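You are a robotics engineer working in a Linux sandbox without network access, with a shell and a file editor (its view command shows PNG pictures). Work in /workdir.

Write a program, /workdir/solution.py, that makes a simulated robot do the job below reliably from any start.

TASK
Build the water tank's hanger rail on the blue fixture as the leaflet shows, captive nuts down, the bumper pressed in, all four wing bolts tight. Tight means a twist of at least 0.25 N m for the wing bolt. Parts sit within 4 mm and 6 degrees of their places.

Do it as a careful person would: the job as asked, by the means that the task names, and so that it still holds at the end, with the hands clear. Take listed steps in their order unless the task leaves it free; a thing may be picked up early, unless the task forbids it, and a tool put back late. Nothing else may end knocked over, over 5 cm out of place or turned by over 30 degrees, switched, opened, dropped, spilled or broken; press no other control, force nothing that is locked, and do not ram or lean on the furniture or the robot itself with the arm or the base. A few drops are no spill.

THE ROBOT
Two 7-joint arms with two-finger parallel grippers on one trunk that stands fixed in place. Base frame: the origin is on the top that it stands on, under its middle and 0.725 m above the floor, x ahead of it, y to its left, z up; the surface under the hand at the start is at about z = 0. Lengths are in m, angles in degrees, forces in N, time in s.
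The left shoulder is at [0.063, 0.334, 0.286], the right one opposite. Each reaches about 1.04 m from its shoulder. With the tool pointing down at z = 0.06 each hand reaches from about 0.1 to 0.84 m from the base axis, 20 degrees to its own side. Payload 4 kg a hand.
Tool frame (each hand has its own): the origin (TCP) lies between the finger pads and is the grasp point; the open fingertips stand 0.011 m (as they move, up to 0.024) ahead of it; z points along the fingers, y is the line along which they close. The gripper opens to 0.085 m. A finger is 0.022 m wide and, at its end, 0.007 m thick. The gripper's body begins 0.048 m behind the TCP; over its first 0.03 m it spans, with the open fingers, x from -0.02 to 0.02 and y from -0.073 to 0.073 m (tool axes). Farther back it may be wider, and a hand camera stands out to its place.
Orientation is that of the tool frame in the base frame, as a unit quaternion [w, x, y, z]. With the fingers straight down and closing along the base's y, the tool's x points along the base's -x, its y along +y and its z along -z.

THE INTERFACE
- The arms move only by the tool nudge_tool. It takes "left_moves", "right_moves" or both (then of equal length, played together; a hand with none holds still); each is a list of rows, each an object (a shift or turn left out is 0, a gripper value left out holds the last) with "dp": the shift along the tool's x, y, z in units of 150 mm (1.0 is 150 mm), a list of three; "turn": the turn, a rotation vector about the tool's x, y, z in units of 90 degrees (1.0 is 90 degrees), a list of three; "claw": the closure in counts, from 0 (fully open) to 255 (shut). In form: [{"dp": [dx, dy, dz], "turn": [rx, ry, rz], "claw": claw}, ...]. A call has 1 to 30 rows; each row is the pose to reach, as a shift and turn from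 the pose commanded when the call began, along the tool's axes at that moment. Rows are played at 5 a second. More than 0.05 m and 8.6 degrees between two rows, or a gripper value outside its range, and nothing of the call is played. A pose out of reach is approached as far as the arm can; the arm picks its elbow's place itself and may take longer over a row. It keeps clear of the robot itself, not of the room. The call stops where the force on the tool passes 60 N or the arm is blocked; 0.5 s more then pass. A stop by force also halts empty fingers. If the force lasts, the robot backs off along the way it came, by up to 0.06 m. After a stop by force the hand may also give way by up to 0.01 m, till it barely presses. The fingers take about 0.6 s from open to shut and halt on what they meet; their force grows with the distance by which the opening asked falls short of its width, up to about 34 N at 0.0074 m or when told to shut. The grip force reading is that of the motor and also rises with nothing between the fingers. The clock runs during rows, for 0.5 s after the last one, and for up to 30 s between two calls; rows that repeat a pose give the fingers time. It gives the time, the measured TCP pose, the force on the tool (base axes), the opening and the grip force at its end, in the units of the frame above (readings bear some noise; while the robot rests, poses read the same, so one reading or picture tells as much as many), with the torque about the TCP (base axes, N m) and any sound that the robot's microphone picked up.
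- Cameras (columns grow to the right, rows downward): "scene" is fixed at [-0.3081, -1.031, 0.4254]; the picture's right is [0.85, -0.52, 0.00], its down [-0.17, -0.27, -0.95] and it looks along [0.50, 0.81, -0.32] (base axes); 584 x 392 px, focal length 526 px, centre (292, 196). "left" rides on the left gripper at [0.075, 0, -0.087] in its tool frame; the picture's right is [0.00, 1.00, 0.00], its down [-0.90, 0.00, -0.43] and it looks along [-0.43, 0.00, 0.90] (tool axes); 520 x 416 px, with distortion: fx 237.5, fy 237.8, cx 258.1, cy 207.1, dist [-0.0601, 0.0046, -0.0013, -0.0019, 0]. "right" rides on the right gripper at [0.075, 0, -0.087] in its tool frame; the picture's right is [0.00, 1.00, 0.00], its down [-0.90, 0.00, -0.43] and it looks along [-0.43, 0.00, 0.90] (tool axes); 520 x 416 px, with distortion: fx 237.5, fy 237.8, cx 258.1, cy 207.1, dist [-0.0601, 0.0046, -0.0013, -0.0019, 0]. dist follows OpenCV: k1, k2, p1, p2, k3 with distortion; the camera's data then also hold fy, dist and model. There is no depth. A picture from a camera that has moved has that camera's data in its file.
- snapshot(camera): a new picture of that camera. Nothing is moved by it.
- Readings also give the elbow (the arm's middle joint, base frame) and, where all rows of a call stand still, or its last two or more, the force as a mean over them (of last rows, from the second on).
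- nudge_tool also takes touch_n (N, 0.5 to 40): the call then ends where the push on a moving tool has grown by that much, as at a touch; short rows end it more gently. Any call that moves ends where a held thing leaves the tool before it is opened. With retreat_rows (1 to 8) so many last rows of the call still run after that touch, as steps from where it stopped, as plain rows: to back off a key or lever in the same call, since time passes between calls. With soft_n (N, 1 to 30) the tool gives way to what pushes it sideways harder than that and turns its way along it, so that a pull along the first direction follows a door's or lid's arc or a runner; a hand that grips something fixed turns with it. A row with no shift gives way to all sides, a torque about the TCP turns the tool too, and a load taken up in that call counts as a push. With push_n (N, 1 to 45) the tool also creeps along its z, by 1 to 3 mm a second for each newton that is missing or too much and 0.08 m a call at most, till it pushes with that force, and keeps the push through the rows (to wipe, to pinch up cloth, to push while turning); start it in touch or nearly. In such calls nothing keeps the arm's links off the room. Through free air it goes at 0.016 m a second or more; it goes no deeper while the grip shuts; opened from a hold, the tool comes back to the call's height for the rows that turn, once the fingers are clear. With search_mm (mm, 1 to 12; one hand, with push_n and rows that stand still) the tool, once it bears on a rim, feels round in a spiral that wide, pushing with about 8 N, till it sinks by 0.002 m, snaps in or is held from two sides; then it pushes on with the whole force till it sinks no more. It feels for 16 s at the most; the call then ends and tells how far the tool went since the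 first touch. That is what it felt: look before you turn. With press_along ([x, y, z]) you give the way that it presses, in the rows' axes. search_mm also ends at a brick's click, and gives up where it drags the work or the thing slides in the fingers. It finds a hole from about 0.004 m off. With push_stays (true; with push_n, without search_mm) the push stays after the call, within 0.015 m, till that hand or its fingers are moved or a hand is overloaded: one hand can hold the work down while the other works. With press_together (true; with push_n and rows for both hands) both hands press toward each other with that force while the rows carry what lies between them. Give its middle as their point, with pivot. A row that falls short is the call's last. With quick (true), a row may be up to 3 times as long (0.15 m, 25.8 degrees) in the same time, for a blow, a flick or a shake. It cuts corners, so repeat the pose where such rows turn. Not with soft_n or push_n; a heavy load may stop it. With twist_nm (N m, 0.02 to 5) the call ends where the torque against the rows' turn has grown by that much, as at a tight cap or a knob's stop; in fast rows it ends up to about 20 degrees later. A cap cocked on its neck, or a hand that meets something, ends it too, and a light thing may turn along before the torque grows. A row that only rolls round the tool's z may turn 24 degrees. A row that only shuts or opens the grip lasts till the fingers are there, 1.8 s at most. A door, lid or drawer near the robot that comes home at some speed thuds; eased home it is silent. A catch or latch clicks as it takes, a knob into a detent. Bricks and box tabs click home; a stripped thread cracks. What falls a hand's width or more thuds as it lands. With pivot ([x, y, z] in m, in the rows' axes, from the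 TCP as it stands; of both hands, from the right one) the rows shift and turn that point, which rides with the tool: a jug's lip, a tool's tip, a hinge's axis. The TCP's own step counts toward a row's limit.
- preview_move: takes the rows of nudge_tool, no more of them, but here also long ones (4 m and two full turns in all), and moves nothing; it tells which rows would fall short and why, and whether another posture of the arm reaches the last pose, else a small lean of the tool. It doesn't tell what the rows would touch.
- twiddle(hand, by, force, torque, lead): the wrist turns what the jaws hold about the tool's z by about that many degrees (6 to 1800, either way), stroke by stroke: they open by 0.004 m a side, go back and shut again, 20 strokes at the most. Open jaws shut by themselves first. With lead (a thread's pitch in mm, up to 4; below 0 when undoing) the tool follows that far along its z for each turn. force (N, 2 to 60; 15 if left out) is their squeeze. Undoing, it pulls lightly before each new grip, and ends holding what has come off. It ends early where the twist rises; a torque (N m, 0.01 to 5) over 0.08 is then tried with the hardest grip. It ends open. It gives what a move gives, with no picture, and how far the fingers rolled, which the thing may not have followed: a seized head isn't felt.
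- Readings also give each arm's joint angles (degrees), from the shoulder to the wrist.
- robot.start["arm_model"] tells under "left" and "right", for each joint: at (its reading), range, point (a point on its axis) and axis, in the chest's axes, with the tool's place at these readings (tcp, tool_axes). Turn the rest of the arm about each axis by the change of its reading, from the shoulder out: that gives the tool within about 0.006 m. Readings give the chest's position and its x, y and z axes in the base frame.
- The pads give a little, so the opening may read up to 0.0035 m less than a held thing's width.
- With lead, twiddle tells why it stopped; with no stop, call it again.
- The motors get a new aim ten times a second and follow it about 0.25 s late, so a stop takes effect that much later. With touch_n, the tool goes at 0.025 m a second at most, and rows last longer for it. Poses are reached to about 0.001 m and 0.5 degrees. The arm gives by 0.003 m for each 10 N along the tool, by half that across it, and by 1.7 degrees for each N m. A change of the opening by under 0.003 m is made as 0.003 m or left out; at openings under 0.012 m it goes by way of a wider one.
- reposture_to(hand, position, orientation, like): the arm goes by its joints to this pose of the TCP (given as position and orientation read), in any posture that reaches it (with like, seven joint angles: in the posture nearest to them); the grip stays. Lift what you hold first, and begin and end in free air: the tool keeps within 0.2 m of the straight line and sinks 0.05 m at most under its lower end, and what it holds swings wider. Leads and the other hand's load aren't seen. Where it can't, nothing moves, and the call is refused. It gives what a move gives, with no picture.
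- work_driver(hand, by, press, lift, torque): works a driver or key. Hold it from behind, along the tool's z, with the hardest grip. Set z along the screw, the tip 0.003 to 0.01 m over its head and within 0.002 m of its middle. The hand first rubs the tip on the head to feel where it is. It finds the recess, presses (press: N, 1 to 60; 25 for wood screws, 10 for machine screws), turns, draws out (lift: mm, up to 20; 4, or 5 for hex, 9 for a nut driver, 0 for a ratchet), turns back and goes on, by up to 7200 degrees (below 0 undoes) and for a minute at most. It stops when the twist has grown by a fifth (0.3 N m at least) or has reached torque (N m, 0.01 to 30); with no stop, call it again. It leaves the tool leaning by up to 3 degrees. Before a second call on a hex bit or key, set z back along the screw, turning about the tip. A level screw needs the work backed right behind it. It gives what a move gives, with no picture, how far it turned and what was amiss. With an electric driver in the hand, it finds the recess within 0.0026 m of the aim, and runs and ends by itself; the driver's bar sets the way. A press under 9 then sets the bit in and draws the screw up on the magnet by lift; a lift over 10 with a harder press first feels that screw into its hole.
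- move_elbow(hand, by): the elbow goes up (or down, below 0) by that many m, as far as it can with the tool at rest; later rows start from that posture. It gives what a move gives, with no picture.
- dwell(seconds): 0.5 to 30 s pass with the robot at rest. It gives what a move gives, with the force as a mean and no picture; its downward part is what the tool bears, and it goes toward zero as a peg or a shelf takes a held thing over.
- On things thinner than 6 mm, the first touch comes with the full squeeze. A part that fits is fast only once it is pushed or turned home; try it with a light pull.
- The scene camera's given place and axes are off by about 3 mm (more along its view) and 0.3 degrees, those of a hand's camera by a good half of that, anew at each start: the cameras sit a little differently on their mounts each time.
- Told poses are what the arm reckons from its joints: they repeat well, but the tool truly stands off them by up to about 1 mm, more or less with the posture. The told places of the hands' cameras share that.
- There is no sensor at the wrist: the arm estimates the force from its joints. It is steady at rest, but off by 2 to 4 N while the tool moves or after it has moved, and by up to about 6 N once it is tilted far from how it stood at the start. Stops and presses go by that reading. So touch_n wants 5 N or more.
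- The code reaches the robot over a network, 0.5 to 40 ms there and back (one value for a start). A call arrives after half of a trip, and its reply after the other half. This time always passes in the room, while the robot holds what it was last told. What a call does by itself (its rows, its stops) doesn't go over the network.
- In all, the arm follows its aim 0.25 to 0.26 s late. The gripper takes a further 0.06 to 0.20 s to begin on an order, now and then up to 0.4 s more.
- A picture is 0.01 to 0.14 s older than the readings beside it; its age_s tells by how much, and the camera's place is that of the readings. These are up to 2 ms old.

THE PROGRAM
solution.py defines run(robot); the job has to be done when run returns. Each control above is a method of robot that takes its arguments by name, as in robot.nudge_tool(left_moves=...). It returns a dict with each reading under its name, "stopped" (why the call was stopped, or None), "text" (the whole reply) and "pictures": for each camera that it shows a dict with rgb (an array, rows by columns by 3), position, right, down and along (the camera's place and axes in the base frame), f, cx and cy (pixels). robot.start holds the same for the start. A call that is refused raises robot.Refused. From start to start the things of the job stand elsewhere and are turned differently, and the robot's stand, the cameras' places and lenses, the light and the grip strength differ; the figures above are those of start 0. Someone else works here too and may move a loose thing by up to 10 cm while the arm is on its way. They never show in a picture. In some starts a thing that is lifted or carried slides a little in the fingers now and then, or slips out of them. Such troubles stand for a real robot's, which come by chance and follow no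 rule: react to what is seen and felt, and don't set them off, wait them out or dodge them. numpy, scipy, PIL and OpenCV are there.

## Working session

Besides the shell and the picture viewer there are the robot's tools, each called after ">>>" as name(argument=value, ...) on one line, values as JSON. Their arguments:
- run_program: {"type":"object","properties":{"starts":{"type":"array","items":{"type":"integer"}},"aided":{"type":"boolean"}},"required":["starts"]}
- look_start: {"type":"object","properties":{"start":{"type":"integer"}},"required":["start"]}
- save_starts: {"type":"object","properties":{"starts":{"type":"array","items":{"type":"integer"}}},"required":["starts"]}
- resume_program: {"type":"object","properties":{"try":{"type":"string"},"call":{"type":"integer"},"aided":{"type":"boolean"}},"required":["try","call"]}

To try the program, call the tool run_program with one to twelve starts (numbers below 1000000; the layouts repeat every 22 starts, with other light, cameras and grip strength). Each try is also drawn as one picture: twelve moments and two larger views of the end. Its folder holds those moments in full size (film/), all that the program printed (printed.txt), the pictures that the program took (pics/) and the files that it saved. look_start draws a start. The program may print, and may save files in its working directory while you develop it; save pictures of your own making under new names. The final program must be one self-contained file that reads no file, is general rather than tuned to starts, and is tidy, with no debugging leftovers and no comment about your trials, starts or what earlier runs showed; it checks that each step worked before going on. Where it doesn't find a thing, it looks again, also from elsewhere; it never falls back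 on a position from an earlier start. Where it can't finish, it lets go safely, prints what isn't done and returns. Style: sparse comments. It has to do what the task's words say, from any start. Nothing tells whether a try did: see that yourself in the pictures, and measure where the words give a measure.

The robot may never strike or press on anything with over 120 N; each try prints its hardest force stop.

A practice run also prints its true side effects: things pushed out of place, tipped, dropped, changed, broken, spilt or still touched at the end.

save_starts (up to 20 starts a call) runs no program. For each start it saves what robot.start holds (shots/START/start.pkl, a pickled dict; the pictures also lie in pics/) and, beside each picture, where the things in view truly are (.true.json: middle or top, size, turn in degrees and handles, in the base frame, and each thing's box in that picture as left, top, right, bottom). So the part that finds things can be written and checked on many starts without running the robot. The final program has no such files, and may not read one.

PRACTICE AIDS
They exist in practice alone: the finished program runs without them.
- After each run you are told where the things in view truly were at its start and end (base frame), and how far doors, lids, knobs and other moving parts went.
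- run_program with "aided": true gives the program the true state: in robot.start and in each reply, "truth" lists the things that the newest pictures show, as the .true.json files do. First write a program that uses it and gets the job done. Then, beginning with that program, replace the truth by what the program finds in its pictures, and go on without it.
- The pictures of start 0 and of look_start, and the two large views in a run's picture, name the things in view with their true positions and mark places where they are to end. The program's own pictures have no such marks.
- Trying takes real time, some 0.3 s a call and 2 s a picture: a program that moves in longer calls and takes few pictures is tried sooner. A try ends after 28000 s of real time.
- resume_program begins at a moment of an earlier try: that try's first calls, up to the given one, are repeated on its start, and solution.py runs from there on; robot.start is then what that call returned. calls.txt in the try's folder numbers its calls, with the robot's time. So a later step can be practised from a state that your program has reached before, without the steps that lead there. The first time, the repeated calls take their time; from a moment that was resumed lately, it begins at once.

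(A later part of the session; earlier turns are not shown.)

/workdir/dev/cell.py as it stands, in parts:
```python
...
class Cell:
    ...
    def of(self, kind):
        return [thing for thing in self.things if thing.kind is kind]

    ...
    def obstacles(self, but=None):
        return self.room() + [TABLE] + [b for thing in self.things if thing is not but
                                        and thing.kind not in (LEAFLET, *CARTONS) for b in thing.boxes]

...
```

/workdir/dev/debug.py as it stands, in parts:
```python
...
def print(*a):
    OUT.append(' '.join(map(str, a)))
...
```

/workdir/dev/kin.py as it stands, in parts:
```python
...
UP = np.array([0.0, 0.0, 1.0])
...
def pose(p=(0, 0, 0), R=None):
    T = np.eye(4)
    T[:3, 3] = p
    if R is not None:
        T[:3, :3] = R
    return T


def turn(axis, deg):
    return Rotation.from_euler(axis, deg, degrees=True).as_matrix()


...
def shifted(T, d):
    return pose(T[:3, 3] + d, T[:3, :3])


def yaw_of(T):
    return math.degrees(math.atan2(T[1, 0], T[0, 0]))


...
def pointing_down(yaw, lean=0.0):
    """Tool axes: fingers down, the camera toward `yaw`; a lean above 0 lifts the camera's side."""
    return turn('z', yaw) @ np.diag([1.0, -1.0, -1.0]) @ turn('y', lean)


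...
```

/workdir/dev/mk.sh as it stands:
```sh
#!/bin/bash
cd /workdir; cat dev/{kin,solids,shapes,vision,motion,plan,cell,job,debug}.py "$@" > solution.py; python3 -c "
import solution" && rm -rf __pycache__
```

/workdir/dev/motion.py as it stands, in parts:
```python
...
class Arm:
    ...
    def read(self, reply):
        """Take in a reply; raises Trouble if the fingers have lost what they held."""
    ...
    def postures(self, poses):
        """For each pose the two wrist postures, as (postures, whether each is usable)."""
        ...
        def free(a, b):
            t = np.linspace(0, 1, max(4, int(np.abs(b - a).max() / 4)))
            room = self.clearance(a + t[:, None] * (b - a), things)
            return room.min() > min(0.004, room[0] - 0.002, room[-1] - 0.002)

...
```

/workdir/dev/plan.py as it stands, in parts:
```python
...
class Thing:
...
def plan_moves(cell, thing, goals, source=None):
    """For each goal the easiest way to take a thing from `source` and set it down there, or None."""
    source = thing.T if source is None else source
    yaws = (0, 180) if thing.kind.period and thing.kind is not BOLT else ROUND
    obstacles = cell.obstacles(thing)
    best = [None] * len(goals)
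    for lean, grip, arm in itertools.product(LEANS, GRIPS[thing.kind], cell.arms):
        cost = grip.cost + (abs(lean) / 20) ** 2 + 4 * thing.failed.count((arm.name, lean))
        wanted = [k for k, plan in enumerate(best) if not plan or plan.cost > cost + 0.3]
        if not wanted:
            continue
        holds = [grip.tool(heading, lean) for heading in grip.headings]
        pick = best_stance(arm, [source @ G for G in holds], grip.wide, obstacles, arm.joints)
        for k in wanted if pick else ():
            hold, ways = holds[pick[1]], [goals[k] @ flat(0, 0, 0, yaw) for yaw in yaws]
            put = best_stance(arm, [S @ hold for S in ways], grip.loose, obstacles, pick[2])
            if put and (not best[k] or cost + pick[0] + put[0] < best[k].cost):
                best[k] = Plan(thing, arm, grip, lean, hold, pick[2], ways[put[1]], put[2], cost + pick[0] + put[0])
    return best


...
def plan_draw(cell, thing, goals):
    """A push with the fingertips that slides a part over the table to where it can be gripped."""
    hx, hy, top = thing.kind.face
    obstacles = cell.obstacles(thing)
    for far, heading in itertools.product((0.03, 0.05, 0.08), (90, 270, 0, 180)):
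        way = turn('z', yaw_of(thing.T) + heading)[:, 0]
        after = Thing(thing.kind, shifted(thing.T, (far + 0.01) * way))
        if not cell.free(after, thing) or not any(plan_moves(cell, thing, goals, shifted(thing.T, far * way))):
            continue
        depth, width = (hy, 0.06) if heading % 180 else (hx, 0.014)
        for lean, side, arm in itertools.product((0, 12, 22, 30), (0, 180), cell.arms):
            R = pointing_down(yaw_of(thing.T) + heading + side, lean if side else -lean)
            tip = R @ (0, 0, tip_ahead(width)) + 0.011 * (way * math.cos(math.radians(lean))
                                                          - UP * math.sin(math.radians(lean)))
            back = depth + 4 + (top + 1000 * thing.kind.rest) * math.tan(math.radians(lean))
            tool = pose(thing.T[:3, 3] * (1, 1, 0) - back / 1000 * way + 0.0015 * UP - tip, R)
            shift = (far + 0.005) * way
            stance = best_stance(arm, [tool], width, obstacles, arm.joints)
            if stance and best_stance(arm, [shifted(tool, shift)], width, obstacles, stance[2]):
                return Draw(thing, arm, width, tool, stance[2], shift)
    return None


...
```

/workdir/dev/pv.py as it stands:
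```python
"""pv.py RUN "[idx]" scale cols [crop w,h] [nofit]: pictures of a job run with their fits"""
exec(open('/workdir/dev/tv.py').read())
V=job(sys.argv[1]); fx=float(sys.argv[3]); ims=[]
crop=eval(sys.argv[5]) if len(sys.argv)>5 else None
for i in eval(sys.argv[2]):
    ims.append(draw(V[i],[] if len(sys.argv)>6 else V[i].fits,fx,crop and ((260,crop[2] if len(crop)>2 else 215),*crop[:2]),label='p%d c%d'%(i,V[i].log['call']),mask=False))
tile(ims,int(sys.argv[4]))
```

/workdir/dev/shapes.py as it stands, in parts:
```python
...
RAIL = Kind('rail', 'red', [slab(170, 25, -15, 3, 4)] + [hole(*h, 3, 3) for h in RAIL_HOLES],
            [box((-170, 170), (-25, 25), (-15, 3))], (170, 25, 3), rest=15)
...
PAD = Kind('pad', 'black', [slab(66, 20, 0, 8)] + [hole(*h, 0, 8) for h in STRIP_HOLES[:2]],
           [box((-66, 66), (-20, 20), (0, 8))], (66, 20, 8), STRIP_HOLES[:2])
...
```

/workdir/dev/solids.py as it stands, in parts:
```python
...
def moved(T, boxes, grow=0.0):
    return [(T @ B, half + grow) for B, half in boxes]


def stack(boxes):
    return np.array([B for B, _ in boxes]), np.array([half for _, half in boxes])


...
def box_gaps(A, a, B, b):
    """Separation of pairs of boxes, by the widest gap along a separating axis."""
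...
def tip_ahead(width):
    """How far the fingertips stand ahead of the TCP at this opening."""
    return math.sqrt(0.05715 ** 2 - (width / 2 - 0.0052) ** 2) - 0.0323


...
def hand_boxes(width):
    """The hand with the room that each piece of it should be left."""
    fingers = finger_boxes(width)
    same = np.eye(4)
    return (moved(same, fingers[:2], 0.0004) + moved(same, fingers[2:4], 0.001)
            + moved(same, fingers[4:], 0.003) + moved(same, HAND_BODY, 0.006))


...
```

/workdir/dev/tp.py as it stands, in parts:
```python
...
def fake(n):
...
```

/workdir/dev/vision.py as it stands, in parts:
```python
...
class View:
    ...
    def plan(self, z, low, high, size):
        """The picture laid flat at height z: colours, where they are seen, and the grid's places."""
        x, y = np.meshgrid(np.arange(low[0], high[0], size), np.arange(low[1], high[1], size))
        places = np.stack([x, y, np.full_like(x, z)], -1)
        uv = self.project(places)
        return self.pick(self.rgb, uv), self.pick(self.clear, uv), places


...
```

```bash
cd /workdir; cat > /tmp/q.py <<'E'
import sys; sys.argv=['x']
exec(open('/workdir/dev/tp.py').read().split("if __name__")[0])
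c=fake(5); c.things=[t for t in c.things if t.kind not in(RAIL,)]
t=max(c.of(PAD),key=lambda t:t.T[0,3]); c.things.remove(min(c.of(PAD),key=lambda t:t.T[0,3]))
goals=[c.fixture.T@pose((x/1000,0,0.049)) for x in (90,-90)]
print(t.T[:3,3],yaw_of(t.T))
hx,hy,top=t.kind.face; obstacles=c.obstacles(t)
for heading in (90,270):
    way = turn('z', yaw_of(t.T) + heading)[:, 0]; far=0.03
    print(heading,way,c.free(Thing(t.kind, shifted(t.T, (far + 0.01) * way)),t),[bool(p) for p in plan_moves(c,t,goals,shifted(t.T,far*way))])
    if way[0]>0: continue
    depth,width=hy,0.06
    for lean, side, arm in itertools.product((0, 12, 22, 30), (0, 180), c.arms):
            R = pointing_down(yaw_of(t.T) + heading + side, lean if side else -lean)
            tip = R @ (0, 0, tip_ahead(width)) + 0.011 * (way * math.cos(math.radians(lean)) - UP * math.sin(math.radians(lean)))
            back = depth + 4 + (top + 1000 * t.kind.rest) * math.tan(math.radians(lean))
            tool = pose(t.T[:3, 3] * (1, 1, 0) - back / 1000 * way + 0.0015 * UP - tip, R)
            q,us=arm.postures([tool])
            hb=moved(tool,hand_boxes(width))
            g=[round(1000*min(box_gaps(*stack([a]*len(obstacles)),*stack(obstacles)))) for a in hb]
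            print(lean,side,arm.name,np.round(tool[:3,3]*1000),np.round(R[:,2],2),us,g)
E
python3 /tmp/q.py
```

```text
[0.44  0.152 0.   ] -88.0
90 [0.99939083 0.0348995  0.        ] False [False, False]
270 [-0.99939083 -0.0348995   0.        ] True [True, True]
0 0 left [475. 153.  21.] [ 0.  0. -1.] [[ True False]] [1, -2, 3, -3, -4, -9, -10, -13, -14, 64, 42, 57, -3, 15]
0 0 right [475. 153.  21.] [ 0.  0. -1.] [[ True False]] [1, -2, 3, -3, -4, -9, -10, -13, -14, 64, 42, 57, -3, 15]
0 180 left [475. 153.  21.] [ 0.  0. -1.] [[ True False]] [-2, 1, -3, 3, -9, -4, -13, -10, -14, -6, 19, 57, 33, 15]
0 180 right [475. 153.  21.] [ 0.  0. -1.] [[ True False]] [-2, 1, -3, 3, -9, -4, -13, -10, -14, -6, 19, 57, 33, 15]
12 0 left [472. 153.  23.] [ 0.21  0.01 -0.98] [[ True False]] [1, -3, 2, -3, 2, -3, -3, -7, -2, 75, 64, 63, 3, 21]
12 0 right [472. 153.  23.] [ 0.21  0.01 -0.98] [[ True False]] [1, -3, 2, -3, 2, -3, -3, -7, -2, 75, 64, 63, 3, 21]
12 180 left [472. 153.  23.] [ 0.21  0.01 -0.98] [[ True False]] [-3, 1, -3, 2, -3, 2, -7, -3, -2, 13, 25, 63, 51, 21]
12 180 right [472. 153.  23.] [ 0.21  0.01 -0.98] [[ True False]] [-3, 1, -3, 2, -3, 2, -7, -3, -2, 13, 25, 63, 51, 21]
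22 0 left [470. 153.  23.] [ 0.37  0.01 -0.93] [[ True  True]] [1, -3, 3, -2, 8, 2, 3, -1, 9, 56, 81, 87, 11, 28]
22 0 right [470. 153.  23.] [ 0.37  0.01 -0.93] [[ True False]] [1, -3, 3, -2, 8, 2, 3, -1, 9, 56, 81, 87, 11, 28]
22 180 left [470. 153.  23.] [ 0.37  0.01 -0.93] [[ True  True]] [-3, 1, -2, 3, 2, 8, -1, 3, 9, 26, 33, 70, 64, 28]
22 180 right [470. 153.  23.] [ 0.37  0.01 -0.93] [[ True False]] [-3, 1, -2, 3, 2, 8, -1, 3, 9, 26, 33, 70, 64, 28]
30 0 left [469. 153.  24.] [ 0.5   0.02 -0.87] [[False False]] [1, -3, 3, -2, 13, 7, 8, 5, 18, 40, 71, 97, 19, 36]
30 0 right [469. 153.  24.] [ 0.5   0.02 -0.87] [[ True False]] [1, -3, 3, -2, 13, 7, 8, 5, 18, 40, 71, 97, 19, 36]
30 180 left [469. 153.  24.] [ 0.5   0.02 -0.87] [[False  True]] [-3, 1, -2, 3, 7, 13, 5, 8, 18, 31, 41, 77, 58, 36]
30 180 right [469. 153.  24.] [ 0.5   0.02 -0.87] [[ True False]] [-3, 1, -2, 3, 7, 13, 5, 8, 18, 31, 41, 77, 58, 36]
```

```bash
cd /workdir; python3 - <<'E'
def sub(f,a,b):
    s=open(f).read(); assert a in s,(f,a); open(f,'w').write(s.replace(a,b))
p='dev/plan.py'
sub(p,'''            back = depth + 4 + (top + 1000 * thing.kind.rest) * math.tan(math.radians(lean))
            tool = pose(thing.T[:3, 3] * (1, 1, 0) - back / 1000 * way + 0.0015 * UP - tip, R)
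''','''            height = top / 1000 + thing.kind.rest
            back = depth / 1000 + 0.0025 + 0.55 * height * math.tan(math.radians(lean))
            tool = pose(thing.T[:3, 3] * (1, 1, 0) - back * way + 0.45 * height * UP - tip, R)
''')
sub(p,'''        depth, width = (hy, 0.06) if heading % 180 else (hx, 0.014)
        for lean, side, arm in itertools.product((0, 12, 22, 30), (0, 180), cell.arms):''','''        depth, widths = (hy, (0.06, 0.03)) if heading % 180 else (hx, (0.014,))
        for width, lean, side, arm in itertools.product(widths, (0, 12, 22, 30, 37), (0, 180), cell.arms):''')
sub(p,"        if not wanted:\n","        if not wanted or thing.kind is PAD and abs(lean) > 40:\n")
E
dev/mk.sh; python3 dev/tp.py 5 9 11 14 20
```

```text
5 A pla:l-22,l0,l0,r0, rai:l0, bum: pad:l0,DRAWr30/34,l0, bra:r0,RELAYr0,r-22, bus:r-30,r-22,r-12,r0, bol:r-22,r-12,r-12, tight:l75,l15,l15 7s
9 B pla:l-37,l-30,l-12,l0, rai:r0, bum: pad:l-37,l0, bra:r-12,r0, bus:r12,l-12,r12,l0, bol:r-12,r0,r0, tight:r90,r165,r165 8s
11 A pla:l-12,r0,l0,l-12, rai:l0, bum: pad:l0,DRAWr30/34,l0, bra:r-22,r0, bus:r-22,l22,r-12,r-12, bol:r-22,r-12,r-12, tight:l75,l15,l15 7s
14 B pla:l-30,l-12,l0, rai:r0, bum: pad:l0,DRAWl21/35,l-37, bra:r0,r0, bus:r12,l-12,r0,l0, bol:r-12,l0,r0,r0, tight:r90,r165,r120,r165 9s
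20 A pla:l-22,l-12,r0,l0, rai:l0, bum: pad:l0,DRAWl12/34,l0, bra:r-22,r0, bus:r-22,r-22,r-12,r0, bol:r-22,r-12,r0, tight:l75,l15,l15 6s
```

>>> run_program(starts=[0,1,2,3,4,5], aided=true)

```text
start 0: the program ran to its end; ended at 273 s after 109 calls; force stops 0; side effects: none; picture: runs/019_start0/film.png
truly, at the start (base frame, m): welded anchor plate middle [0.092, 0.114, 0.021], turned -99.0 degrees; welded anchor plate middle [0.185, 0.191, 0.021], turned -99.0 degrees; welded anchor plate middle [0.172, 0.102, 0.021], turned -99.0 degrees; channel rail middle [0.355, -0.212, 0.009], turned -86.0 degrees; rubber pad middle [0.347, 0.109, 0.004], turned -91.0 degrees; strap bracket middle [0.285, -0.484, 0.017], turned -83.0 degrees; rubber pad middle [0.407, 0.115, 0.004], turned -91.0 degrees; strap bracket middle [0.423, -0.523, 0.017], turned -71.0 degrees; flanged bush middle [0.128, -0.421, 0.03], turned -114.0 degrees; flanged bush middle [0.105, -0.47, 0.03], turned -114.0 degrees; flanged bush middle [0.083, -0.519, 0.03], turned -114.0 degrees; flanged bush middle [0.061, -0.568, 0.03], turned -114.0 degrees; wing bolt middle [0.184, -0.446, 0.036], turned -114.0 degrees; wing bolt middle [0.162, -0.495, 0.036], turned -114.0 degrees; wing bolt middle [0.139, -0.545, 0.036], turned -114.0 degrees; wing bolt middle [0.117, -0.594, 0.036], turned -114.0 degrees
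truly, at the end (base frame, m): welded anchor plate middle [0.209, -0.229, 0.037], turned 90.0 degrees; welded anchor plate middle [0.211, -0.14, 0.037], turned -90.0 degrees; welded anchor plate middle [0.185, 0.191, 0.021], turned -99.0 degrees; welded anchor plate middle [0.211, -0.05, 0.037], turned -90.0 degrees; channel rail middle [0.355, -0.212, 0.009], turned -86.0 degrees; rubber pad middle [0.347, 0.109, 0.004], turned -91.0 degrees; strap bracket middle [0.285, -0.484, 0.017], turned -83.0 degrees; rubber pad middle [0.407, 0.115, 0.004], turned -91.0 degrees; strap bracket middle [0.423, -0.523, 0.017], turned -71.0 degrees; flanged bush middle [0.128, -0.421, 0.03], turned -114.0 degrees; flanged bush middle [0.105, -0.47, 0.03], turned -114.0 degrees; flanged bush middle [0.083, -0.519, 0.03], turned -114.0 degrees; flanged bush middle [0.061, -0.568, 0.03], turned -114.0 degrees; wing bolt middle [0.184, -0.446, 0.036], turned -114.0 degrees; wing bolt middle [0.162, -0.495, 0.036], turned -114.0 degrees; wing bolt middle [0.139, -0.545, 0.036], turned -114.0 degrees
^^^^^^
  File "solution.py", line 1374, in advance
    raise RuntimeError(f'no way to handle a {step.kind.name}')
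RuntimeError: no way to handle a anchor plate

start 1: the program ran to its end; ended at 721 s after 401 calls; force stops 0; side effects: th bolt3 is still touched; picture: runs/019_start1/film.png
truly, at the start (base frame, m): welded anchor plate middle [0.157, 0.634, 0.021], turned -116.0 degrees; welded anchor plate middle [0.118, 0.553, 0.021], turned -116.0 degrees; welded anchor plate middle [0.229, 0.598, 0.021], turned -116.0 degrees; channel rail middle [0.355, 0.246, 0.009], turned -88.0 degrees; rubber pad middle [0.321, 0.529, 0.004], turned -102.0 degrees; strap bracket middle [0.328, -0.036, 0.017], turned -97.0 degrees; rubber pad middle [0.42, 0.565, 0.004], turned -85.0 degrees; strap bracket middle [0.427, -0.111, 0.017], turned -108.0 degrees; flanged bush middle [0.178, -0.042, 0.03], turned -108.0 degrees; flanged bush middle [0.161, -0.094, 0.03], turned -108.0 degrees; flanged bush middle [0.144, -0.145, 0.03], turned -108.0 degrees; flanged bush middle [0.127, -0.196, 0.03], turned -108.0 degrees; wing bolt middle [0.236, -0.062, 0.036], turned -108.0 degrees; wing bolt middle [0.22, -0.113, 0.036], turned -108.0 degrees; wing bolt middle [0.203, -0.164, 0.036], turned -108.0 degrees; wing bolt middle [0.186, -0.216, 0.036], turned -108.0 degrees
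truly, at the end (base frame, m): welded anchor plate middle [0.209, 0.17, 0.037], turned 90.0 degrees; channel rail middle [0.21, 0.215, 0.04], turned -90.0 degrees; rubber pad middle [0.209, 0.125, 0.053], turned 90.0 degrees; strap bracket middle [0.21, 0.125, 0.074], turned -90.0 degrees; rubber pad middle [0.21, 0.305, 0.053], turned 89.0 degrees; strap bracket middle [0.21, 0.305, 0.074], turned 89.0 degrees; flanged bush middle [0.21, 0.17, 0.06], turned -135.0 degrees; flanged bush middle [0.209, 0.261, 0.061], turned -174.0 degrees; flanged bush middle [0.21, 0.35, 0.061], turned 162.0 degrees; flanged bush middle [0.212, 0.079, 0.067], turned -76.0 degrees; wing bolt middle [0.236, -0.062, 0.036], turned -108.0 degrees; wing bolt middle [0.219, -0.113, 0.036], turned -108.0 degrees; wing bolt middle [0.211, 0.349, 0.073], turned 150.0 degrees; wing bolt middle [0.212, 0.08, 0.112], turned -105.0 degrees; rubber bumper middle [0.21, 0.215, 0.055], turned -125.0 degrees; parts board middle [0.181, -0.129, 0.015], turned -108.0 degrees
step)
    ~~~~~~~~^^^^^^^^^^^^
  File "solution.py", line 1389, in assemble
    raise RuntimeError('trouble while holding')
RuntimeError: trouble while holding

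start 2: the program ran to its end; ended at 578 s after 277 calls; force stops 0; side effects: none; picture: runs/019_start2/film.png
truly, at the start (base frame, m): welded anchor plate middle [0.102, 0.588, 0.021], turned -119.0 degrees; welded anchor plate middle [0.058, 0.509, 0.021], turned -119.0 degrees; welded anchor plate middle [0.172, 0.549, 0.021], turned -119.0 degrees; welded anchor plate middle [0.128, 0.47, 0.021], turned -119.0 degrees; channel rail middle [0.311, 0.176, 0.009], turned -87.0 degrees; rubber pad middle [0.302, 0.437, 0.004], turned -67.0 degrees; strap bracket middle [0.298, -0.088, 0.017], turned -93.0 degrees; rubber pad middle [0.409, 0.392, 0.004], turned -89.0 degrees; strap bracket middle [0.394, -0.066, 0.017], turned -89.0 degrees; flanged bush middle [0.159, -0.066, 0.03], turned -92.0 degrees; flanged bush middle [0.157, -0.12, 0.03], turned -92.0 degrees; flanged bush middle [0.156, -0.174, 0.03], turned -92.0 degrees; flanged bush middle [0.154, -0.227, 0.03], turned -92.0 degrees; wing bolt middle [0.221, -0.067, 0.036], turned -92.0 degrees; wing bolt middle [0.219, -0.121, 0.036], turned -92.0 degrees; wing bolt middle [0.218, -0.175, 0.036], turned -92.0 degrees
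truly, at the end (base frame, m): welded anchor plate middle [0.21, 0.169, 0.037], turned 91.0 degrees; welded anchor plate middle [0.212, 0.352, 0.046], turned -90.0 degrees; welded anchor plate middle [0.21, 0.26, 0.037], turned 88.0 degrees; channel rail middle [0.21, 0.215, 0.045], turned -90.0 degrees; rubber pad middle [0.21, 0.124, 0.055], turned 91.0 degrees; strap bracket middle [0.298, -0.088, 0.017], turned -93.0 degrees; rubber pad middle [0.21, 0.305, 0.06], turned -88.0 degrees; strap bracket middle [0.394, -0.066, 0.017], turned -89.0 degrees; flanged bush middle [0.159, -0.066, 0.03], turned -92.0 degrees; flanged bush middle [0.157, -0.12, 0.03], turned -92.0 degrees; flanged bush middle [0.154, -0.227, 0.03], turned -92.0 degrees; wing bolt middle [0.221, -0.067, 0.036], turned -92.0 degrees; rubber bumper middle [0.21, 0.215, 0.059], turned 30.0 degrees; parts board middle [0.115, 0.529, 0.012], turned -119.0 degrees; leaflet middle [0.555, 0.197, 0.133], turned -92.0 degrees
^^^^^^^^^^^^^^^
  File "solution.py", line 1374, in advance
    raise RuntimeError(f'no way to handle a {step.kind.name}')
RuntimeError: no way to handle a pad

start 3: the program ran to its end; ended at 264 s after 109 calls; force stops 0; side effects: none; picture: runs/019_start3/film.png
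truly, at the start (base frame, m): welded anchor plate middle [0.112, 0.197, 0.021], turned -88.0 degrees; welded anchor plate middle [0.115, 0.107, 0.021], turned -88.0 degrees; welded anchor plate middle [0.192, 0.199, 0.021], turned -88.0 degrees; welded anchor plate middle [0.195, 0.109, 0.021], turned -88.0 degrees; channel rail middle [0.336, -0.203, 0.009], turned -93.0 degrees; rubber pad middle [0.32, 0.104, 0.004], turned -100.0 degrees; strap bracket middle [0.302, -0.463, 0.017], turned -66.0 degrees; rubber pad middle [0.43, 0.139, 0.004], turned -108.0 degrees; strap bracket middle [0.421, -0.477, 0.017], turned -85.0 degrees; flanged bush middle [0.113, -0.436, 0.03], turned -106.0 degrees; flanged bush middle [0.099, -0.488, 0.03], turned -106.0 degrees; flanged bush middle [0.084, -0.54, 0.03], turned -106.0 degrees; flanged bush middle [0.07, -0.592, 0.03], turned -106.0 degrees; wing bolt middle [0.173, -0.453, 0.036], turned -106.0 degrees; wing bolt middle [0.159, -0.505, 0.036], turned -106.0 degrees; wing bolt middle [0.144, -0.557, 0.036], turned -106.0 degrees
truly, at the end (base frame, m): welded anchor plate middle [0.21, -0.23, 0.037], turned 90.0 degrees; welded anchor plate middle [0.21, -0.141, 0.037], turned -90.0 degrees; welded anchor plate middle [0.192, 0.199, 0.021], turned -88.0 degrees; welded anchor plate middle [0.21, -0.05, 0.037], turned -90.0 degrees; channel rail middle [0.336, -0.203, 0.009], turned -93.0 degrees; rubber pad middle [0.32, 0.104, 0.004], turned -100.0 degrees; strap bracket middle [0.302, -0.463, 0.017], turned -66.0 degrees; rubber pad middle [0.43, 0.139, 0.004], turned -108.0 degrees; strap bracket middle [0.421, -0.477, 0.017], turned -85.0 degrees; flanged bush middle [0.113, -0.436, 0.03], turned -106.0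 degrees; flanged bush middle [0.099, -0.488, 0.03], turned -106.0 degrees; flanged bush middle [0.084, -0.54, 0.03], turned -106.0 degrees; flanged bush middle [0.07, -0.592, 0.03], turned -106.0 degrees; wing bolt middle [0.173, -0.453, 0.036], turned -106.0 degrees; wing bolt middle [0.159, -0.505, 0.036], turned -106.0 degrees; wing bolt middle [0.144, -0.557, 0.036], turned -106.0 degrees
^^^^^^
  File "solution.py", line 1374, in advance
    raise RuntimeError(f'no way to handle a {step.kind.name}')
RuntimeError: no way to handle a anchor plate

start 4: the program ran to its end; ended at 305 s after 119 calls; force stops 0; side effects: th plate0 is still touched; picture: runs/019_start4/film.png
truly, at the start (base frame, m): welded anchor plate middle [0.143, 0.584, 0.021], turned -99.0 degrees; welded anchor plate middle [0.129, 0.495, 0.021], turned -99.0 degrees; welded anchor plate middle [0.222, 0.572, 0.021], turned -99.0 degrees; welded anchor plate middle [0.208, 0.483, 0.021], turned -99.0 degrees; channel rail middle [0.307, 0.249, 0.009], turned -86.0 degrees; rubber pad middle [0.319, 0.528, 0.004], turned -76.0 degrees; strap bracket middle [0.331, -0.067, 0.017], turned -73.0 degrees; rubber pad middle [0.416, 0.525, 0.004], turned -116.0 degrees; strap bracket middle [0.421, -0.109, 0.017], turned -82.0 degrees; flanged bush middle [0.175, -0.054, 0.03], turned -101.0 degrees; flanged bush middle [0.165, -0.107, 0.03], turned -101.0 degrees; flanged bush middle [0.155, -0.16, 0.03], turned -101.0 degrees; flanged bush middle [0.145, -0.213, 0.03], turned -101.0 degrees; wing bolt middle [0.236, -0.066, 0.036], turned -101.0 degrees; wing bolt middle [0.226, -0.119, 0.036], turned -101.0 degrees; wing bolt middle [0.216, -0.172, 0.036],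 turned -101.0 degrees
truly, at the end (base frame, m): welded anchor plate middle [0.209, 0.167, 0.046], turned 90.0 degrees; welded anchor plate middle [0.209, 0.35, 0.037], turned -90.0 degrees; welded anchor plate middle [0.222, 0.572, 0.021], turned -99.0 degrees; welded anchor plate middle [0.21, 0.26, 0.037], turned -90.0 degrees; channel rail middle [0.307, 0.249, 0.009], turned -86.0 degrees; rubber pad middle [0.319, 0.528, 0.004], turned -76.0 degrees; strap bracket middle [0.331, -0.067, 0.017], turned -73.0 degrees; rubber pad middle [0.416, 0.525, 0.004], turned -116.0 degrees; strap bracket middle [0.421, -0.109, 0.017], turned -82.0 degrees; flanged bush middle [0.175, -0.054, 0.03], turned -101.0 degrees; flanged bush middle [0.165, -0.107, 0.03], turned -101.0 degrees; flanged bush middle [0.155, -0.16, 0.03], turned -101.0 degrees; flanged bush middle [0.145, -0.213, 0.03], turned -101.0 degrees; wing bolt middle [0.236, -0.066, 0.036], turned -101.0 degrees; wing bolt middle [0.226, -0.119, 0.036], turned -101.0 degrees; wing bolt middle [0.216, -0.172, 0.036], turned -101.0 degrees
^^^^^^^^^
  File "solution.py", line 1324, in put
    raise RuntimeError(f'a {thing.kind.name} does not go home')
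RuntimeError: a anchor plate does not go home

start 5: the program ran to its end; ended at 276 s after 111 calls; force stops 0; side effects: none; picture: runs/019_start5/film.png
truly, at the start (base frame, m): welded anchor plate middle [0.14, 0.171, 0.021], turned -85.0 degrees; welded anchor plate middle [0.147, 0.081, 0.021], turned -85.0 degrees; welded anchor plate middle [0.219, 0.177, 0.021], turned -85.0 degrees; welded anchor plate middle [0.226, 0.087, 0.021], turned -85.0 degrees; channel rail middle [0.314, -0.168, 0.009], turned -85.0 degrees; rubber pad middle [0.328, 0.1, 0.004], turned -92.0 degrees; strap bracket middle [0.338, -0.482, 0.017], turned -92.0 degrees; rubber pad middle [0.44, 0.152, 0.004], turned -88.0 degrees; strap bracket middle [0.417, -0.499, 0.017], turned -109.0 degrees; flanged bush middle [0.139, -0.437, 0.03], turned -78.0 degrees; flanged bush middle [0.15, -0.49, 0.03], turned -78.0 degrees; flanged bush middle [0.161, -0.543, 0.03], turned -78.0 degrees; flanged bush middle [0.172, -0.596, 0.03], turned -78.0 degrees; wing bolt middle [0.2, -0.425, 0.036], turned -78.0 degrees; wing bolt middle [0.211, -0.478, 0.036], turned -78.0 degrees; wing bolt middle [0.222, -0.531, 0.036], turned -78.0 degrees
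truly, at the end (base frame, m): welded anchor plate middle [0.211, -0.141, 0.037], turned -90.0 degrees; welded anchor plate middle [0.209, -0.05, 0.037], turned -90.0 degrees; welded anchor plate middle [0.21, -0.231, 0.037], turned -90.0 degrees; welded anchor plate middle [0.226, 0.087, 0.021], turned -85.0 degrees; channel rail middle [0.314, -0.168, 0.009], turned -85.0 degrees; rubber pad middle [0.328, 0.1, 0.004], turned -92.0 degrees; strap bracket middle [0.338, -0.482, 0.017], turned -92.0 degrees; rubber pad middle [0.44, 0.152, 0.004], turned -88.0 degrees; strap bracket middle [0.417, -0.499, 0.017], turned -109.0 degrees; flanged bush middle [0.139, -0.437, 0.03], turned -78.0 degrees; flanged bush middle [0.15, -0.49, 0.03], turned -78.0 degrees; flanged bush middle [0.161, -0.543, 0.03], turned -78.0 degrees; flanged bush middle [0.172, -0.596, 0.03], turned -78.0 degrees; wing bolt middle [0.2, -0.425, 0.036], turned -78.0 degrees; wing bolt middle [0.211, -0.478, 0.036], turned -78.0 degrees; wing bolt middle [0.222, -0.531, 0.036], turned -78.0 degrees
^^^^^^
  File "solution.py", line 1374, in advance
    raise RuntimeError(f'no way to handle a {step.kind.name}')
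RuntimeError: no way to handle a anchor plate
```

```bash
cd /workdir; for s in 0 4; do echo == $s; grep '^\*' runs/019_start$s/out.txt | cut -c1-190; done; python3 dev/tp.py 019_start0 019_start2 019_start3
```

```text
== 0
* checkpoint 47
* [c47 p13] plan anchor plate right lean -22 grip 40 from (106.4 203.3 25.0|81.1 t0.0) to (210.4 -229.5 41.0|-90.0 t0.0) cost 5.3
* [c53 p14] refit anchor plate (107.4 203.4 25.0|81.1 t0.0) d(1.0 0.0 0.0|0.0 0.0 0.1) met 1.00 n120 truth-est[-1.4 -0.4 -0.2 y-0]
* [c56 p15] refit anchor plate (107.7 203.4 25.0|80.9 t0.0) d(0.3 0.1 0.0|0.0 0.0 -0.3) met 0.95 n88 truth-est[-1.7 -0.4 -0.3 y0]
* [c58 p16] held anchor plate d(0.8 -0.9 0.6|-0.0 0.0 0.0) met 0.95 truth-est[0.2 -0.4 -0.2 y-0]
* [c63 p17] held anchor plate d(0.2 0.3 0.2|-0.2 0.0 -0.0) met 0.98 truth-est[-0.1 0.3 0.6 y0]
* [c65 p17] short 0.0084
* [c66 p17] searched -0.0003
* [c69 p18] refit anchor plate (209.9 -229.4 41.0|-90.0 t0.4) d(-0.4 0.1 0.0|-0.4 -0.1 -0.0) met 0.97 n120 truth-est[-0.9 0.4 -0.3 y0]
* checkpoint 69
* [c69 p18] plan anchor plate right lean -12 grip 40 from (92.5 114.4 25.0|81.1 t0.0) to (210.4 -139.5 41.0|90.0 t0.0) cost 1.0
* [c74 p19] refit anchor plate (93.2 114.6 25.0|80.9 t0.0) d(0.7 0.2 0.0|0.0 0.0 -0.2) met 0.93 n120 truth-est[-1.2 -0.6 -0.2 y0]
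* [c77 p20] refit anchor plate (93.0 114.1 25.0|81.0 t0.0) d(-0.2 -0.5 0.0|0.0 0.0 0.1) met 0.88 n87 truth-est[-1.0 -0.1 -0.3 y-0]
* [c79 p21] held anchor plate d(0.1 -0.3 0.5|0.3 -0.0 0.0) met 0.97 truth-est[-0.5 -1.0 -0.3 y0]
* [c84 p22] held anchor plate d(0.2 -1.0 0.2|-1.4 -0.0 -0.0) met 0.84 truth-est[-0.3 -1.4 0.5 y-0]
* [c86 p22] short -0.0001
* [c89 p23] refit anchor plate (211.3 -140.3 40.8|89.7 t1.4) d(0.9 -0.8 -0.2|-1.4 0.1 -0.2) met 0.97 n117 truth-est[-0.3 0.4 -0.1 y0]
* checkpoint 89
* [c89 p23] plan anchor plate right lean 0 grip 40 from (171.5 102.0 25.0|81.1 t0.0) to (210.5 -49.5 41.0|90.0 t0.0) cost 0.4
* [c94 p24] refit anchor plate (171.9 101.9 25.0|81.0 t0.0) d(0.4 -0.1 0.0|0.0 0.0 -0.1) met 0.88 n120 truth-est[0.1 0.1 -0.2 y0]
* [c97 p25] refit anchor plate (172.1 101.8 25.0|80.9 t0.0) d(0.2 -0.2 0.0|0.0 0.0 -0.1) met 0.85 n84 truth-est[-0.1 0.2 -0.3 y0]
* [c99 p26] held anchor plate d(-0.0 -1.8 -0.4|3.2 -0.5 0.0) met 0.76 truth-est[-0.3 -0.7 -0.3 y0]
* [c104 p27] held anchor plate d(0.3 -0.5 0.1|-2.3 0.0 -0.0) met 0.86 truth-est[-0.7 0.0 0.4 y0]
* [c106 p27] short -0.0001
* [c109 p28] refit anchor plate (211.3 -49.9 41.1|89.9 t3.7) d(0.8 -0.4 0.1|-3.6 -0.2 -0.0) met 0.92 n104 truth-est[-0.3 0.2 -0.4 y0]
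* checkpoint 109
== 4
* checkpoint 46
* [c46 p13] plan anchor plate left lean -37 grip 40 from (130.0 494.8 25.0|81.1 t0.0) to (209.2 349.7 41.0|90.0 t0.0) cost 4.8
* [c51 p14] refit anchor plate (130.2 495.1 25.0|81.3 t0.0) d(0.1 0.3 0.0|0.0 0.0 0.2) met 0.97 n120 truth-est[-1.2 -0.1 -0.2 y-0]
* [c54 p15] refit anchor plate (130.2 493.3 25.0|80.9 t0.0) d(0.1 -1.8 0.0|0.0 0.0 -0.3) met 0.79 n110 truth-est[-1.2 1.7 -0.3 y0]
* [c56 p16] held anchor plate d(0.6 0.6 0.5|-0.3 0.1 0.0) met 0.69 truth-est[-0.3 1.7 -0.2 y0]
* [c61 p17] held anchor plate d(0.7 0.3 0.8|-1.7 -0.0 -0.0) met 0.87 truth-est[0.1 2.0 -0.1 y-0]
* [c63 p17] short -0.0003
* [c66 p18] refit anchor plate (210.0 349.9 41.3|89.9 t1.1) d(0.8 0.2 0.3|1.1 0.3 -0.2) met 0.95 n120 truth-est[-1.0 0.1 -0.6 y0]
* checkpoint 66
* [c66 p18] plan anchor plate right lean 22 grip 40 from (209.1 482.4 25.0|81.1 t0.0) to (209.2 259.7 41.0|90.0 t0.0) cost 2.7
* [c73 p19] refit anchor plate (207.8 483.5 25.0|81.4 t0.0) d(-1.3 1.0 0.0|0.0 0.0 0.3) met 0.77 n100 truth-est[0.2 -0.5 -0.2 y-0]
* [c76 p20] refit anchor plate (208.1 483.2 25.0|80.9 t0.0) d(0.3 -0.3 0.0|0.0 0.0 -0.5) met 0.73 n83 truth-est[-0.1 -0.2 -0.3 y0]
* [c78 p21] held anchor plate d(-0.3 -1.0 -3.1|-0.6 0.1 0.0) met 0.79 truth-est[-0.3 -0.4 -0.3 y0]
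* [c84 p22] held anchor plate d(-0.2 -0.4 0.6|-2.5 0.0 -0.0) met 0.92 truth-est[-0.0 -0.8 0.5 y0]
* [c86 p22] short 0.0000
* [c89 p23] refit anchor plate (208.8 260.0 38.6|90.9 t1.0) d(-0.5 0.3 -2.4|1.0 0.2 0.9) met 0.95 n93 truth-est[1.3 -0.1 2.2 y-1]
* checkpoint 89
* [c89 p23] plan anchor plate left lean -12 grip 40 from (144.0 583.7 25.0|81.1 t0.0) to (209.3 169.7 41.0|-90.0 t0.0) cost 1.8
* [c96 p24] refit anchor plate (143.7 581.2 25.0|81.5 t0.0) d(-0.2 -2.5 0.0|0.0 0.0 0.4) met 0.69 n120 truth-est[-0.7 2.8 -0.2 y-0]
* [c99 p25] refit anchor plate (143.5 579.7 25.0|80.9 t0.0) d(-0.2 -1.5 0.0|0.0 0.0 -0.6) met 0.72 n86 truth-est[-0.5 4.3 -0.3 y0]
* [c101 p26] held anchor plate d(0.4 -0.3 -1.8|0.9 -0.1 0.0) met 0.59 truth-est[0.5 4.3 -0.2 y-0]
* [c106 p27] held anchor plate d(-0.5 -0.9 -1.7|-3.6 -0.0 -0.0) met 0.64 truth-est[-0.0 -4.5 0.5 y-0]
* [c108 p27] short 0.0279
* [c109 p27] searched 0.0114
* [c111 p28] held anchor plate d(-0.2 1.2 -1.0|-4.1 0.0 -0.0) met 0.34 truth-est[0.5 -5.3 3.6 y0]
* [c113 p28] short 0.0127
* [c114 p28] searched 0.0054
* [c116 p29] held anchor plate d(-0.3 1.0 -0.5|-5.1 -0.0 -0.0) met 0.34 truth-est[0.0 -5.5 2.4 y-0]
* [c118 p29] short 0.0156
* [c119 p29] searched 0.0062
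019_start0 A pla:r-22,l0,r-12,r0, rai:l-12, bum:r-12, pad:l0,r0, bra:r-22,r0, bus:r-30,r-22,r12,r12, bol:r-22,l-22,r-12,r0, tight:l15,l15,l15,l75 8s
019_start2 B pla:l-37,l-30,l-12,l-12, rai:r-12, bum:r0, pad:r-30,l-12, bra:r0,r0, bus:l-12,r-12,l0,r0, bol:r12,l0,r0,r0, tight:r165,r120,r165,r105 10s
019_start3 A pla:r-22,l0,r-12,r0, rai:l-12, bum:r-12, pad:l22@-25,l0, bra:r-22,r0, bus:r-30,r-22,r12,r12, bol:r-22,r-22,r-12,r0, tight:l15,l15,l15,l75 8s
```

```bash
cd /workdir; python3 dev/pv.py 019_start4 "[24,25,26,27]" 2.4 2 "(260,200,200)"; for s in 1 2; do echo == $s; grep '^\*' runs/019_start$s/out.txt | grep -v checkpoint | cut -c1-170 | awk '{ if ($0 ~ /refit|held/) { match($0,/met [0-9.]+/); m=substr($0,RSTART+4,4); if (m<0.8 || $0 ~ /XX/) print } else print }' ; done | head -120
```

```text
== 1
* [c46 p13] plan anchor plate left lean -37 grip 40 from (117.6 553.6 25.0|63.8 t0.0) to (210.1 349.4 41.0|90.0 t0.0) cost 5.0
* [c63 p17] short -0.0000
* [c66 p18] plan anchor plate left lean -30 grip 40 from (189.4 518.3 25.0|63.8 t0.0) to (210.0 259.4 41.0|-90.0 t0.0) cost 3.6
* [c83 p22] short 0.0000
* [c86 p23] plan anchor plate left lean -12 grip 40 from (157.3 634.3 25.0|63.8 t0.0) to (209.9 169.4 41.0|-90.0 t0.0) cost 2.4
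* [c104 p27] short -0.0001
* [c107 p28] plan anchor plate left lean 0 grip 40 from (229.1 599.1 25.0|63.8 t0.0) to (209.8 79.4 41.0|-90.0 t0.0) cost 1.5
* [c125 p32] short 0.0013
* [c128 p33] plan rail right lean 0 grip 50 from (354.3 245.9 15.0|92.2 t0.0) to (210.0 214.4 46.0|90.0 t0.0) cost 0.7
* [c148 p37] short -0.0000
* [c151 p38] plan bumper right lean 0 grip 24 from (341.9 -183.9 16.0|0.0 t0.0) to (210.0 214.4 49.0|-0.0 t0.0) cost 0.7
* [c159 p40] refit bumper (341.3 -183.3 16.0|0.0 t0.0) d(0.2 1.1 0.0|0.0 0.0 0.0) met 0.75 n28 
* [c161 p41] held bumper d(0.2 0.3 -0.2|-0.1 0.0 0.0) met 0.51 
* [c166 p42] held bumper d(-0.0 -0.4 -1.2|0.1 -0.0 -0.0) met 0.53 
* [c168 p42] short 0.0012
* [c169 p42] searched 0.0012
* [c172 p43] plan pad left lean -30 grip 40 from (419.7 565.4 0.0|94.9 t0.0) to (210.0 304.4 49.0|-90.0 t0.0) cost 7.2
* [c191 p47] short -0.0006
* [c194 p48] plan pad left lean -12 grip 40 from (321.4 529.1 0.0|78.2 t0.0) to (209.9 124.4 49.0|-90.0 t0.0) cost 1.7
* [c212 p52] short -0.0002
* [c215 p53] plan bracket right lean 0 grip 4 from (428.2 -111.1 0.0|72.0 t0.0) to (210.0 304.4 57.0|-90.0 t0.0) cost 1.7
* [c234 p57] short -0.0002
* [c237 p58] plan bracket right lean 0 grip 4 from (328.4 -36.1 0.0|83.3 t0.0) to (209.9 124.4 57.0|90.0 t0.0) cost 0.6
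* [c247 p61] SLIPPED bracket (328.3 -37.7 84.4|-6.4 t179.7)
* [c247 p61] TROUBLE a bracket slipped from the fingers
* [c251 p62] plan bracket right lean 12 grip 4 from (328.4 -38.1 0.0|85.3 t0.0) to (209.9 124.4 57.0|90.0 t0.0) cost 0.7
* [c255 p63] refit bracket (324.9 -36.8 0.0|86.5 t0.0) d(-3.5 1.4 0.0|0.0 0.0 1.3) met 0.27 n124 truth-est[43.1 32.8 0.0 y-1]
* [c255 p63] TROUBLE a bracket is no longer where it was
* [c259 p64] plan bracket right lean -12 grip 4 from (367.8 -4.6 0.0|86.5 t0.0) to (209.9 124.4 57.0|90.0 t0.0) cost 0.9
* [c268 p67] held bracket d(-1.9 -0.2 -0.9|-0.3 -3.9 -0.0) met 0.74 truth-est[0.3 -0.4 -0.0 y-0]
* [c275 p68] short 0.0004
* [c278 p69] plan bush right lean -12 grip 24 from (143.1 -145.1 30.0|71.8 t0.0) to (210.1 349.4 61.0|-15.0 t0.0) cost 1.8
* [c285 p71] refit bush (144.2 -145.4 30.0|71.8 t0.0) d(0.3 0.0 0.0|0.0 0.0 -0.0) met 0.75 n62 truth-est[-0.2 0.4 0.5 y0]
* [c287 p72] held bush d(0.3 -0.5 -0.4|-0.1 0.1 0.0) met 0.67 truth-est[0.3 0.1 0.5 y0]
* [c292 p73] held bush d(-0.1 -0.3 -1.4|-0.5 -0.9 0.0) met 0.65 truth-est[0.3 -0.2 -0.5 y8]
* [c294 p73] short -0.0000
* [c297 p74] plan bush right lean -12 grip 24 from (160.0 -93.8 30.0|71.8 t0.0) to (210.0 259.4 61.0|15.0 t0.0) cost 1.4
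* [c305 p76] refit bush (161.0 -94.2 30.0|71.8 t0.0) d(0.1 -0.4 0.0|0.0 0.0 -0.0) met 0.73 n65 truth-est[0.0 0.2 0.5 y0]
* [c307 p77] held bush d(-0.1 -0.5 -0.7|-0.1 0.1 0.0) met 0.72 truth-est[0.8 0.4 0.5 y-1]
* [c312 p78] held bush d(0.0 -0.4 -1.0|-0.1 -0.5 0.0) met 0.55 truth-est[0.9 0.1 -0.4 y-1]
* [c314 p78] short -0.0005
* [c317 p79] plan bush left lean 0 grip 24 from (126.2 -196.4 30.0|71.8 t0.0) to (209.8 79.4 61.0|90.0 t0.0) cost 1.2
* [c335 p83] held bush d(-0.3 -0.4 -1.0|-0.4 0.1 0.0) met 0.72 truth-est[-0.0 0.8 1.0 y5]
* [c337 p83] short -0.0005
* [c340 p84] plan bush right lean 0 grip 24 from (176.9 -42.5 30.0|71.8 t0.0) to (209.9 169.4 61.0|45.0 t0.0) cost 0.8
* [c350 p86] refit bush (178.1 -42.4 30.0|71.8 t0.0) d(0.4 -0.0 0.0|0.0 0.0 -0.0) met 0.74 n62 truth-est[-0.1 0.4 0.5 y0]
* [c352 p87] held bush d(0.4 -0.5 -0.7|-0.9 0.3 -0.0) met 0.70 truth-est[-0.2 0.1 0.5 y0]
* [c357 p88] held bush d(-0.4 -0.9 -0.8|-0.0 0.0 0.0) met 0.73 truth-est[0.1 -0.8 -0.2 y0]
* [c359 p88] short 0.0003
* [c362 p89] plan wing bolt right lean -12 grip 4 from (202.0 -164.5 41.0|71.8 t0.0) to (210.1 349.4 78.0|-30.0 t0.0) cost 1.5
* [c367 p90] refit wing bolt (201.9 -166.7 41.0|72.2 t0.0) d(-0.1 -2.2 0.0|0.0 0.0 0.4) met 0.79 n99 truth-est[1.1 2.7 0.0 y-0]
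* [c370 p91] refit wing bolt (202.3 -166.9 41.0|71.8 t0.0) d(0.4 -0.2 0.0|0.0 0.0 -0.4) met 0.69 n94 truth-est[0.7 2.9 0.0 y0]
* [c372 p92] held wing bolt d(0.4 0.5 -0.7|-0.4 0.1 -0.0) met 0.53 truth-est[0.8 2.9 0.0 y0]
* [c377 p93] held wing bolt d(1.6 -0.8 -0.9|-0.4 -0.7 -0.0) met 0.72 truth-est[2.3 -1.6 -0.1 y-0]
* [c379 p93] short 0.0260
* [c380 p93] searched -0.0008
* [c383 p94] plan wing bolt left lean 0 grip 4 from (185.1 -215.8 41.0|71.8 t0.0) to (209.8 79.4 78.0|75.0 t0.0) cost 1.4
* [c390 p95] refit wing bolt (184.1 -218.1 41.0|71.4 t0.0) d(-1.0 -2.3 0.0|0.0 0.0 -0.4) met 0.68 n99 truth-est[1.9 2.1 0.0 y1]
* [c393 p96] refit wing bolt (184.4 -217.0 41.0|71.2 t0.0) d(0.3 1.1 0.0|0.0 0.0 -0.2) met 0.65 n92 truth-est[1.6 1.0 0.0 y1]
* [c395 p97] held wing bolt d(-0.2 -0.0 0.0|0.1 -0.0 0.0) met 0.78 truth-est[0.1 1.2 -0.0 y-0]
* [c400 p98] held wing bolt d(-0.4 0.0 -0.4|-2.7 0.7 0.0) met 0.56 truth-est[-0.2 1.2 0.3 y-0]
* [c401 p98] TROUBLE the left hand fell short: None
== 2
* [c46 p13] plan anchor plate left lean -37 grip 40 from (58.4 509.8 25.0|60.8 t0.0) to (209.8 349.7 41.0|90.0 t0.0) cost 5.4
* [c51 p14] refit anchor plate (58.6 509.3 25.0|61.1 t0.0) d(0.3 -0.5 0.0|0.0 0.0 0.2) met 0.71 n120 truth-est[-0.6 -0.3 -0.2 y-0]
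* [c56 p16] held anchor plate d(0.8 0.5 0.4|-0.4 0.2 0.0) met 0.62 truth-est[0.2 0.8 -0.3 y-0]
* [c63 p17] short 0.0002
* [c66 p18] plan anchor plate left lean -30 grip 40 from (128.2 470.8 25.0|60.8 t0.0) to (209.8 259.7 41.0|-90.0 t0.0) cost 3.7
* [c83 p22] short -0.0003
* [c86 p23] plan anchor plate left lean -12 grip 40 from (102.2 588.4 25.0|60.8 t0.0) to (209.8 169.7 41.0|-90.0 t0.0) cost 2.4
* [c104 p27] short -0.0001
* [c107 p28] plan anchor plate left lean -12 grip 40 from (172.1 549.4 25.0|60.8 t0.0) to (209.7 79.7 41.0|-90.0 t0.0) cost 2.0
* [c125 p32] short 0.0001
* [c128 p33] plan rail right lean 0 grip 50 from (310.9 175.5 15.0|92.6 t0.0) to (209.8 214.7 46.0|90.0 t0.0) cost 0.6
* [c136 p34] refit rail (310.5 175.2 15.0|92.6 t0.0) d(-0.4 -0.3 0.0|0.0 0.0 -0.0) met 0.76 n172 truth-est[0.5 0.8 -0.0 y0]
* [c139 p35] refit rail (310.3 175.0 15.0|92.7 t0.0) d(-0.2 -0.1 0.0|0.0 0.0 0.1) met 0.45 n117 truth-est[0.7 1.0 -0.0 y0]
* [c139 p35] TROUBLE a rail is no longer where it was
* [c145 p36] plan rail right lean 12 grip 50 from (311.3 176.3 15.0|92.6 t0.0) to (209.8 214.7 46.0|90.0 t0.0) cost 1.0
* [c154 p38] refit rail (310.2 175.0 15.0|92.6 t0.0) d(-0.2 -0.3 0.0|0.0 0.0 0.0) met 0.79 n124 truth-est[0.8 1.0 -0.0 y0]
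* [c163 p40] short -0.0001
* [c166 p41] plan bumper right lean 0 grip 24 from (391.0 -205.7 16.0|0.0 t0.0) to (209.8 214.7 49.0|105.0 t0.0) cost 0.7
* [c176 p44] held bumper d(0.2 1.2 -1.0|-0.3 0.1 -0.0) met 0.64 
* [c183 p45] short 0.0013
* [c184 p45] searched -0.0022
* [c187 p46] plan pad right lean 22 grip 40 from (409.0 393.0 0.0|90.9 t0.0) to (209.8 304.7 49.0|90.0 t0.0) cost 2.2
* [c204 p50] short 0.0162
* [c205 p50] searched -0.0007
* [c207 p50] TROUBLE the right hand fell short: None
* [c207 p50] plan pad left lean -12 grip 40 from (301.7 436.5 0.0|113.4 t0.0) to (209.7 124.7 49.0|-90.0 t0.0) cost 1.8
* [c226 p54] short 0.0002
* [c229 p55] plan pad right lean 30 grip 40 from (209.8 304.7 49.0|90.0 t0.0) to (209.8 304.7 49.0|90.0 t0.0) cost 3.0
* [c240 p57] refit pad (210.0 306.4 49.0|91.4 t0.0) d(0.9 1.2 0.0|0.0 0.0 -0.2) met 0.60 n68 truth-est[-0.0 -1.4 7.0 y1]
* [c242 p57] TROUBLE the fingers missed a pad
* [c242 p57] plan pad right lean 0 grip 40 from (210.0 306.4 49.0|91.4 t0.0) to (209.8 304.7 49.0|90.0 t0.0) cost 0.5
* [c245 p57] TROUBLE the right arm refused a move: it found no way there; nothing moved
* [c245 p57] plan pad right lean 12 grip 40 from (210.0 306.4 49.0|91.4 t0.0) to (209.8 304.7 49.0|90.0 t0.0) cost 0.7
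* [c253 p59] refit pad (210.0 304.1 49.0|91.4 t0.0) d(0.9 0.4 0.0|0.0 0.0 -0.2) met 0.56 n73 truth-est[0.0 0.9 7.0 y1]
* [c255 p59] TROUBLE the fingers missed a pad
* [c255 p59] plan pad right lean -22 grip 40 from (210.0 304.1 49.0|91.4 t0.0) to (209.8 304.7 49.0|90.0 t0.0) cost 3.0
* [c260 p60] refit pad (208.8 307.3 49.0|91.5 t0.0) d(-1.2 3.2 0.0|0.0 0.0 0.1) met 0.70 n142 truth-est[1.2 -2.3 7.0 y0]
* [c263 p61] refit pad (207.1 307.9 49.0|91.9 t0.0) d(-1.6 0.6 0.0|0.0 0.0 0.4) met 0.50 n103 truth-est[2.9 -2.9 7.0 y0]
* [c263 p61] TROUBLE a pad is no longer where it was
* [c269 p62] refit pad (210.8 288.3 0.0|90.0 t0.0) d(0.0 0.0 0.0|0.0 0.0 0.0) met 0.00 n0 truth-est[-0.8 16.7 56.0 y2]
* [c272 p63] refit pad (210.8 288.3 0.0|95.0 t0.0) d(0.0 0.0 0.0|0.0 0.0 0.0) met 0.00 n0 truth-est[-0.8 16.7 56.0 y-3]
* [c272 p63] refit pad (207.8 147.3 0.0|95.0 t0.0) d(0.0 0.0 0.0|0.0 0.0 0.0) met 0.00 n5 truth-est[2.2 -23.3 51.0 y-4]
* [c277 p64] refit pad (195.8 291.3 0.0|90.0 t0.0) d(0.0 0.0 0.0|0.0 0.0 0.0) met 0.00 n0 truth-est[14.2 13.7 56.0 y2]
```

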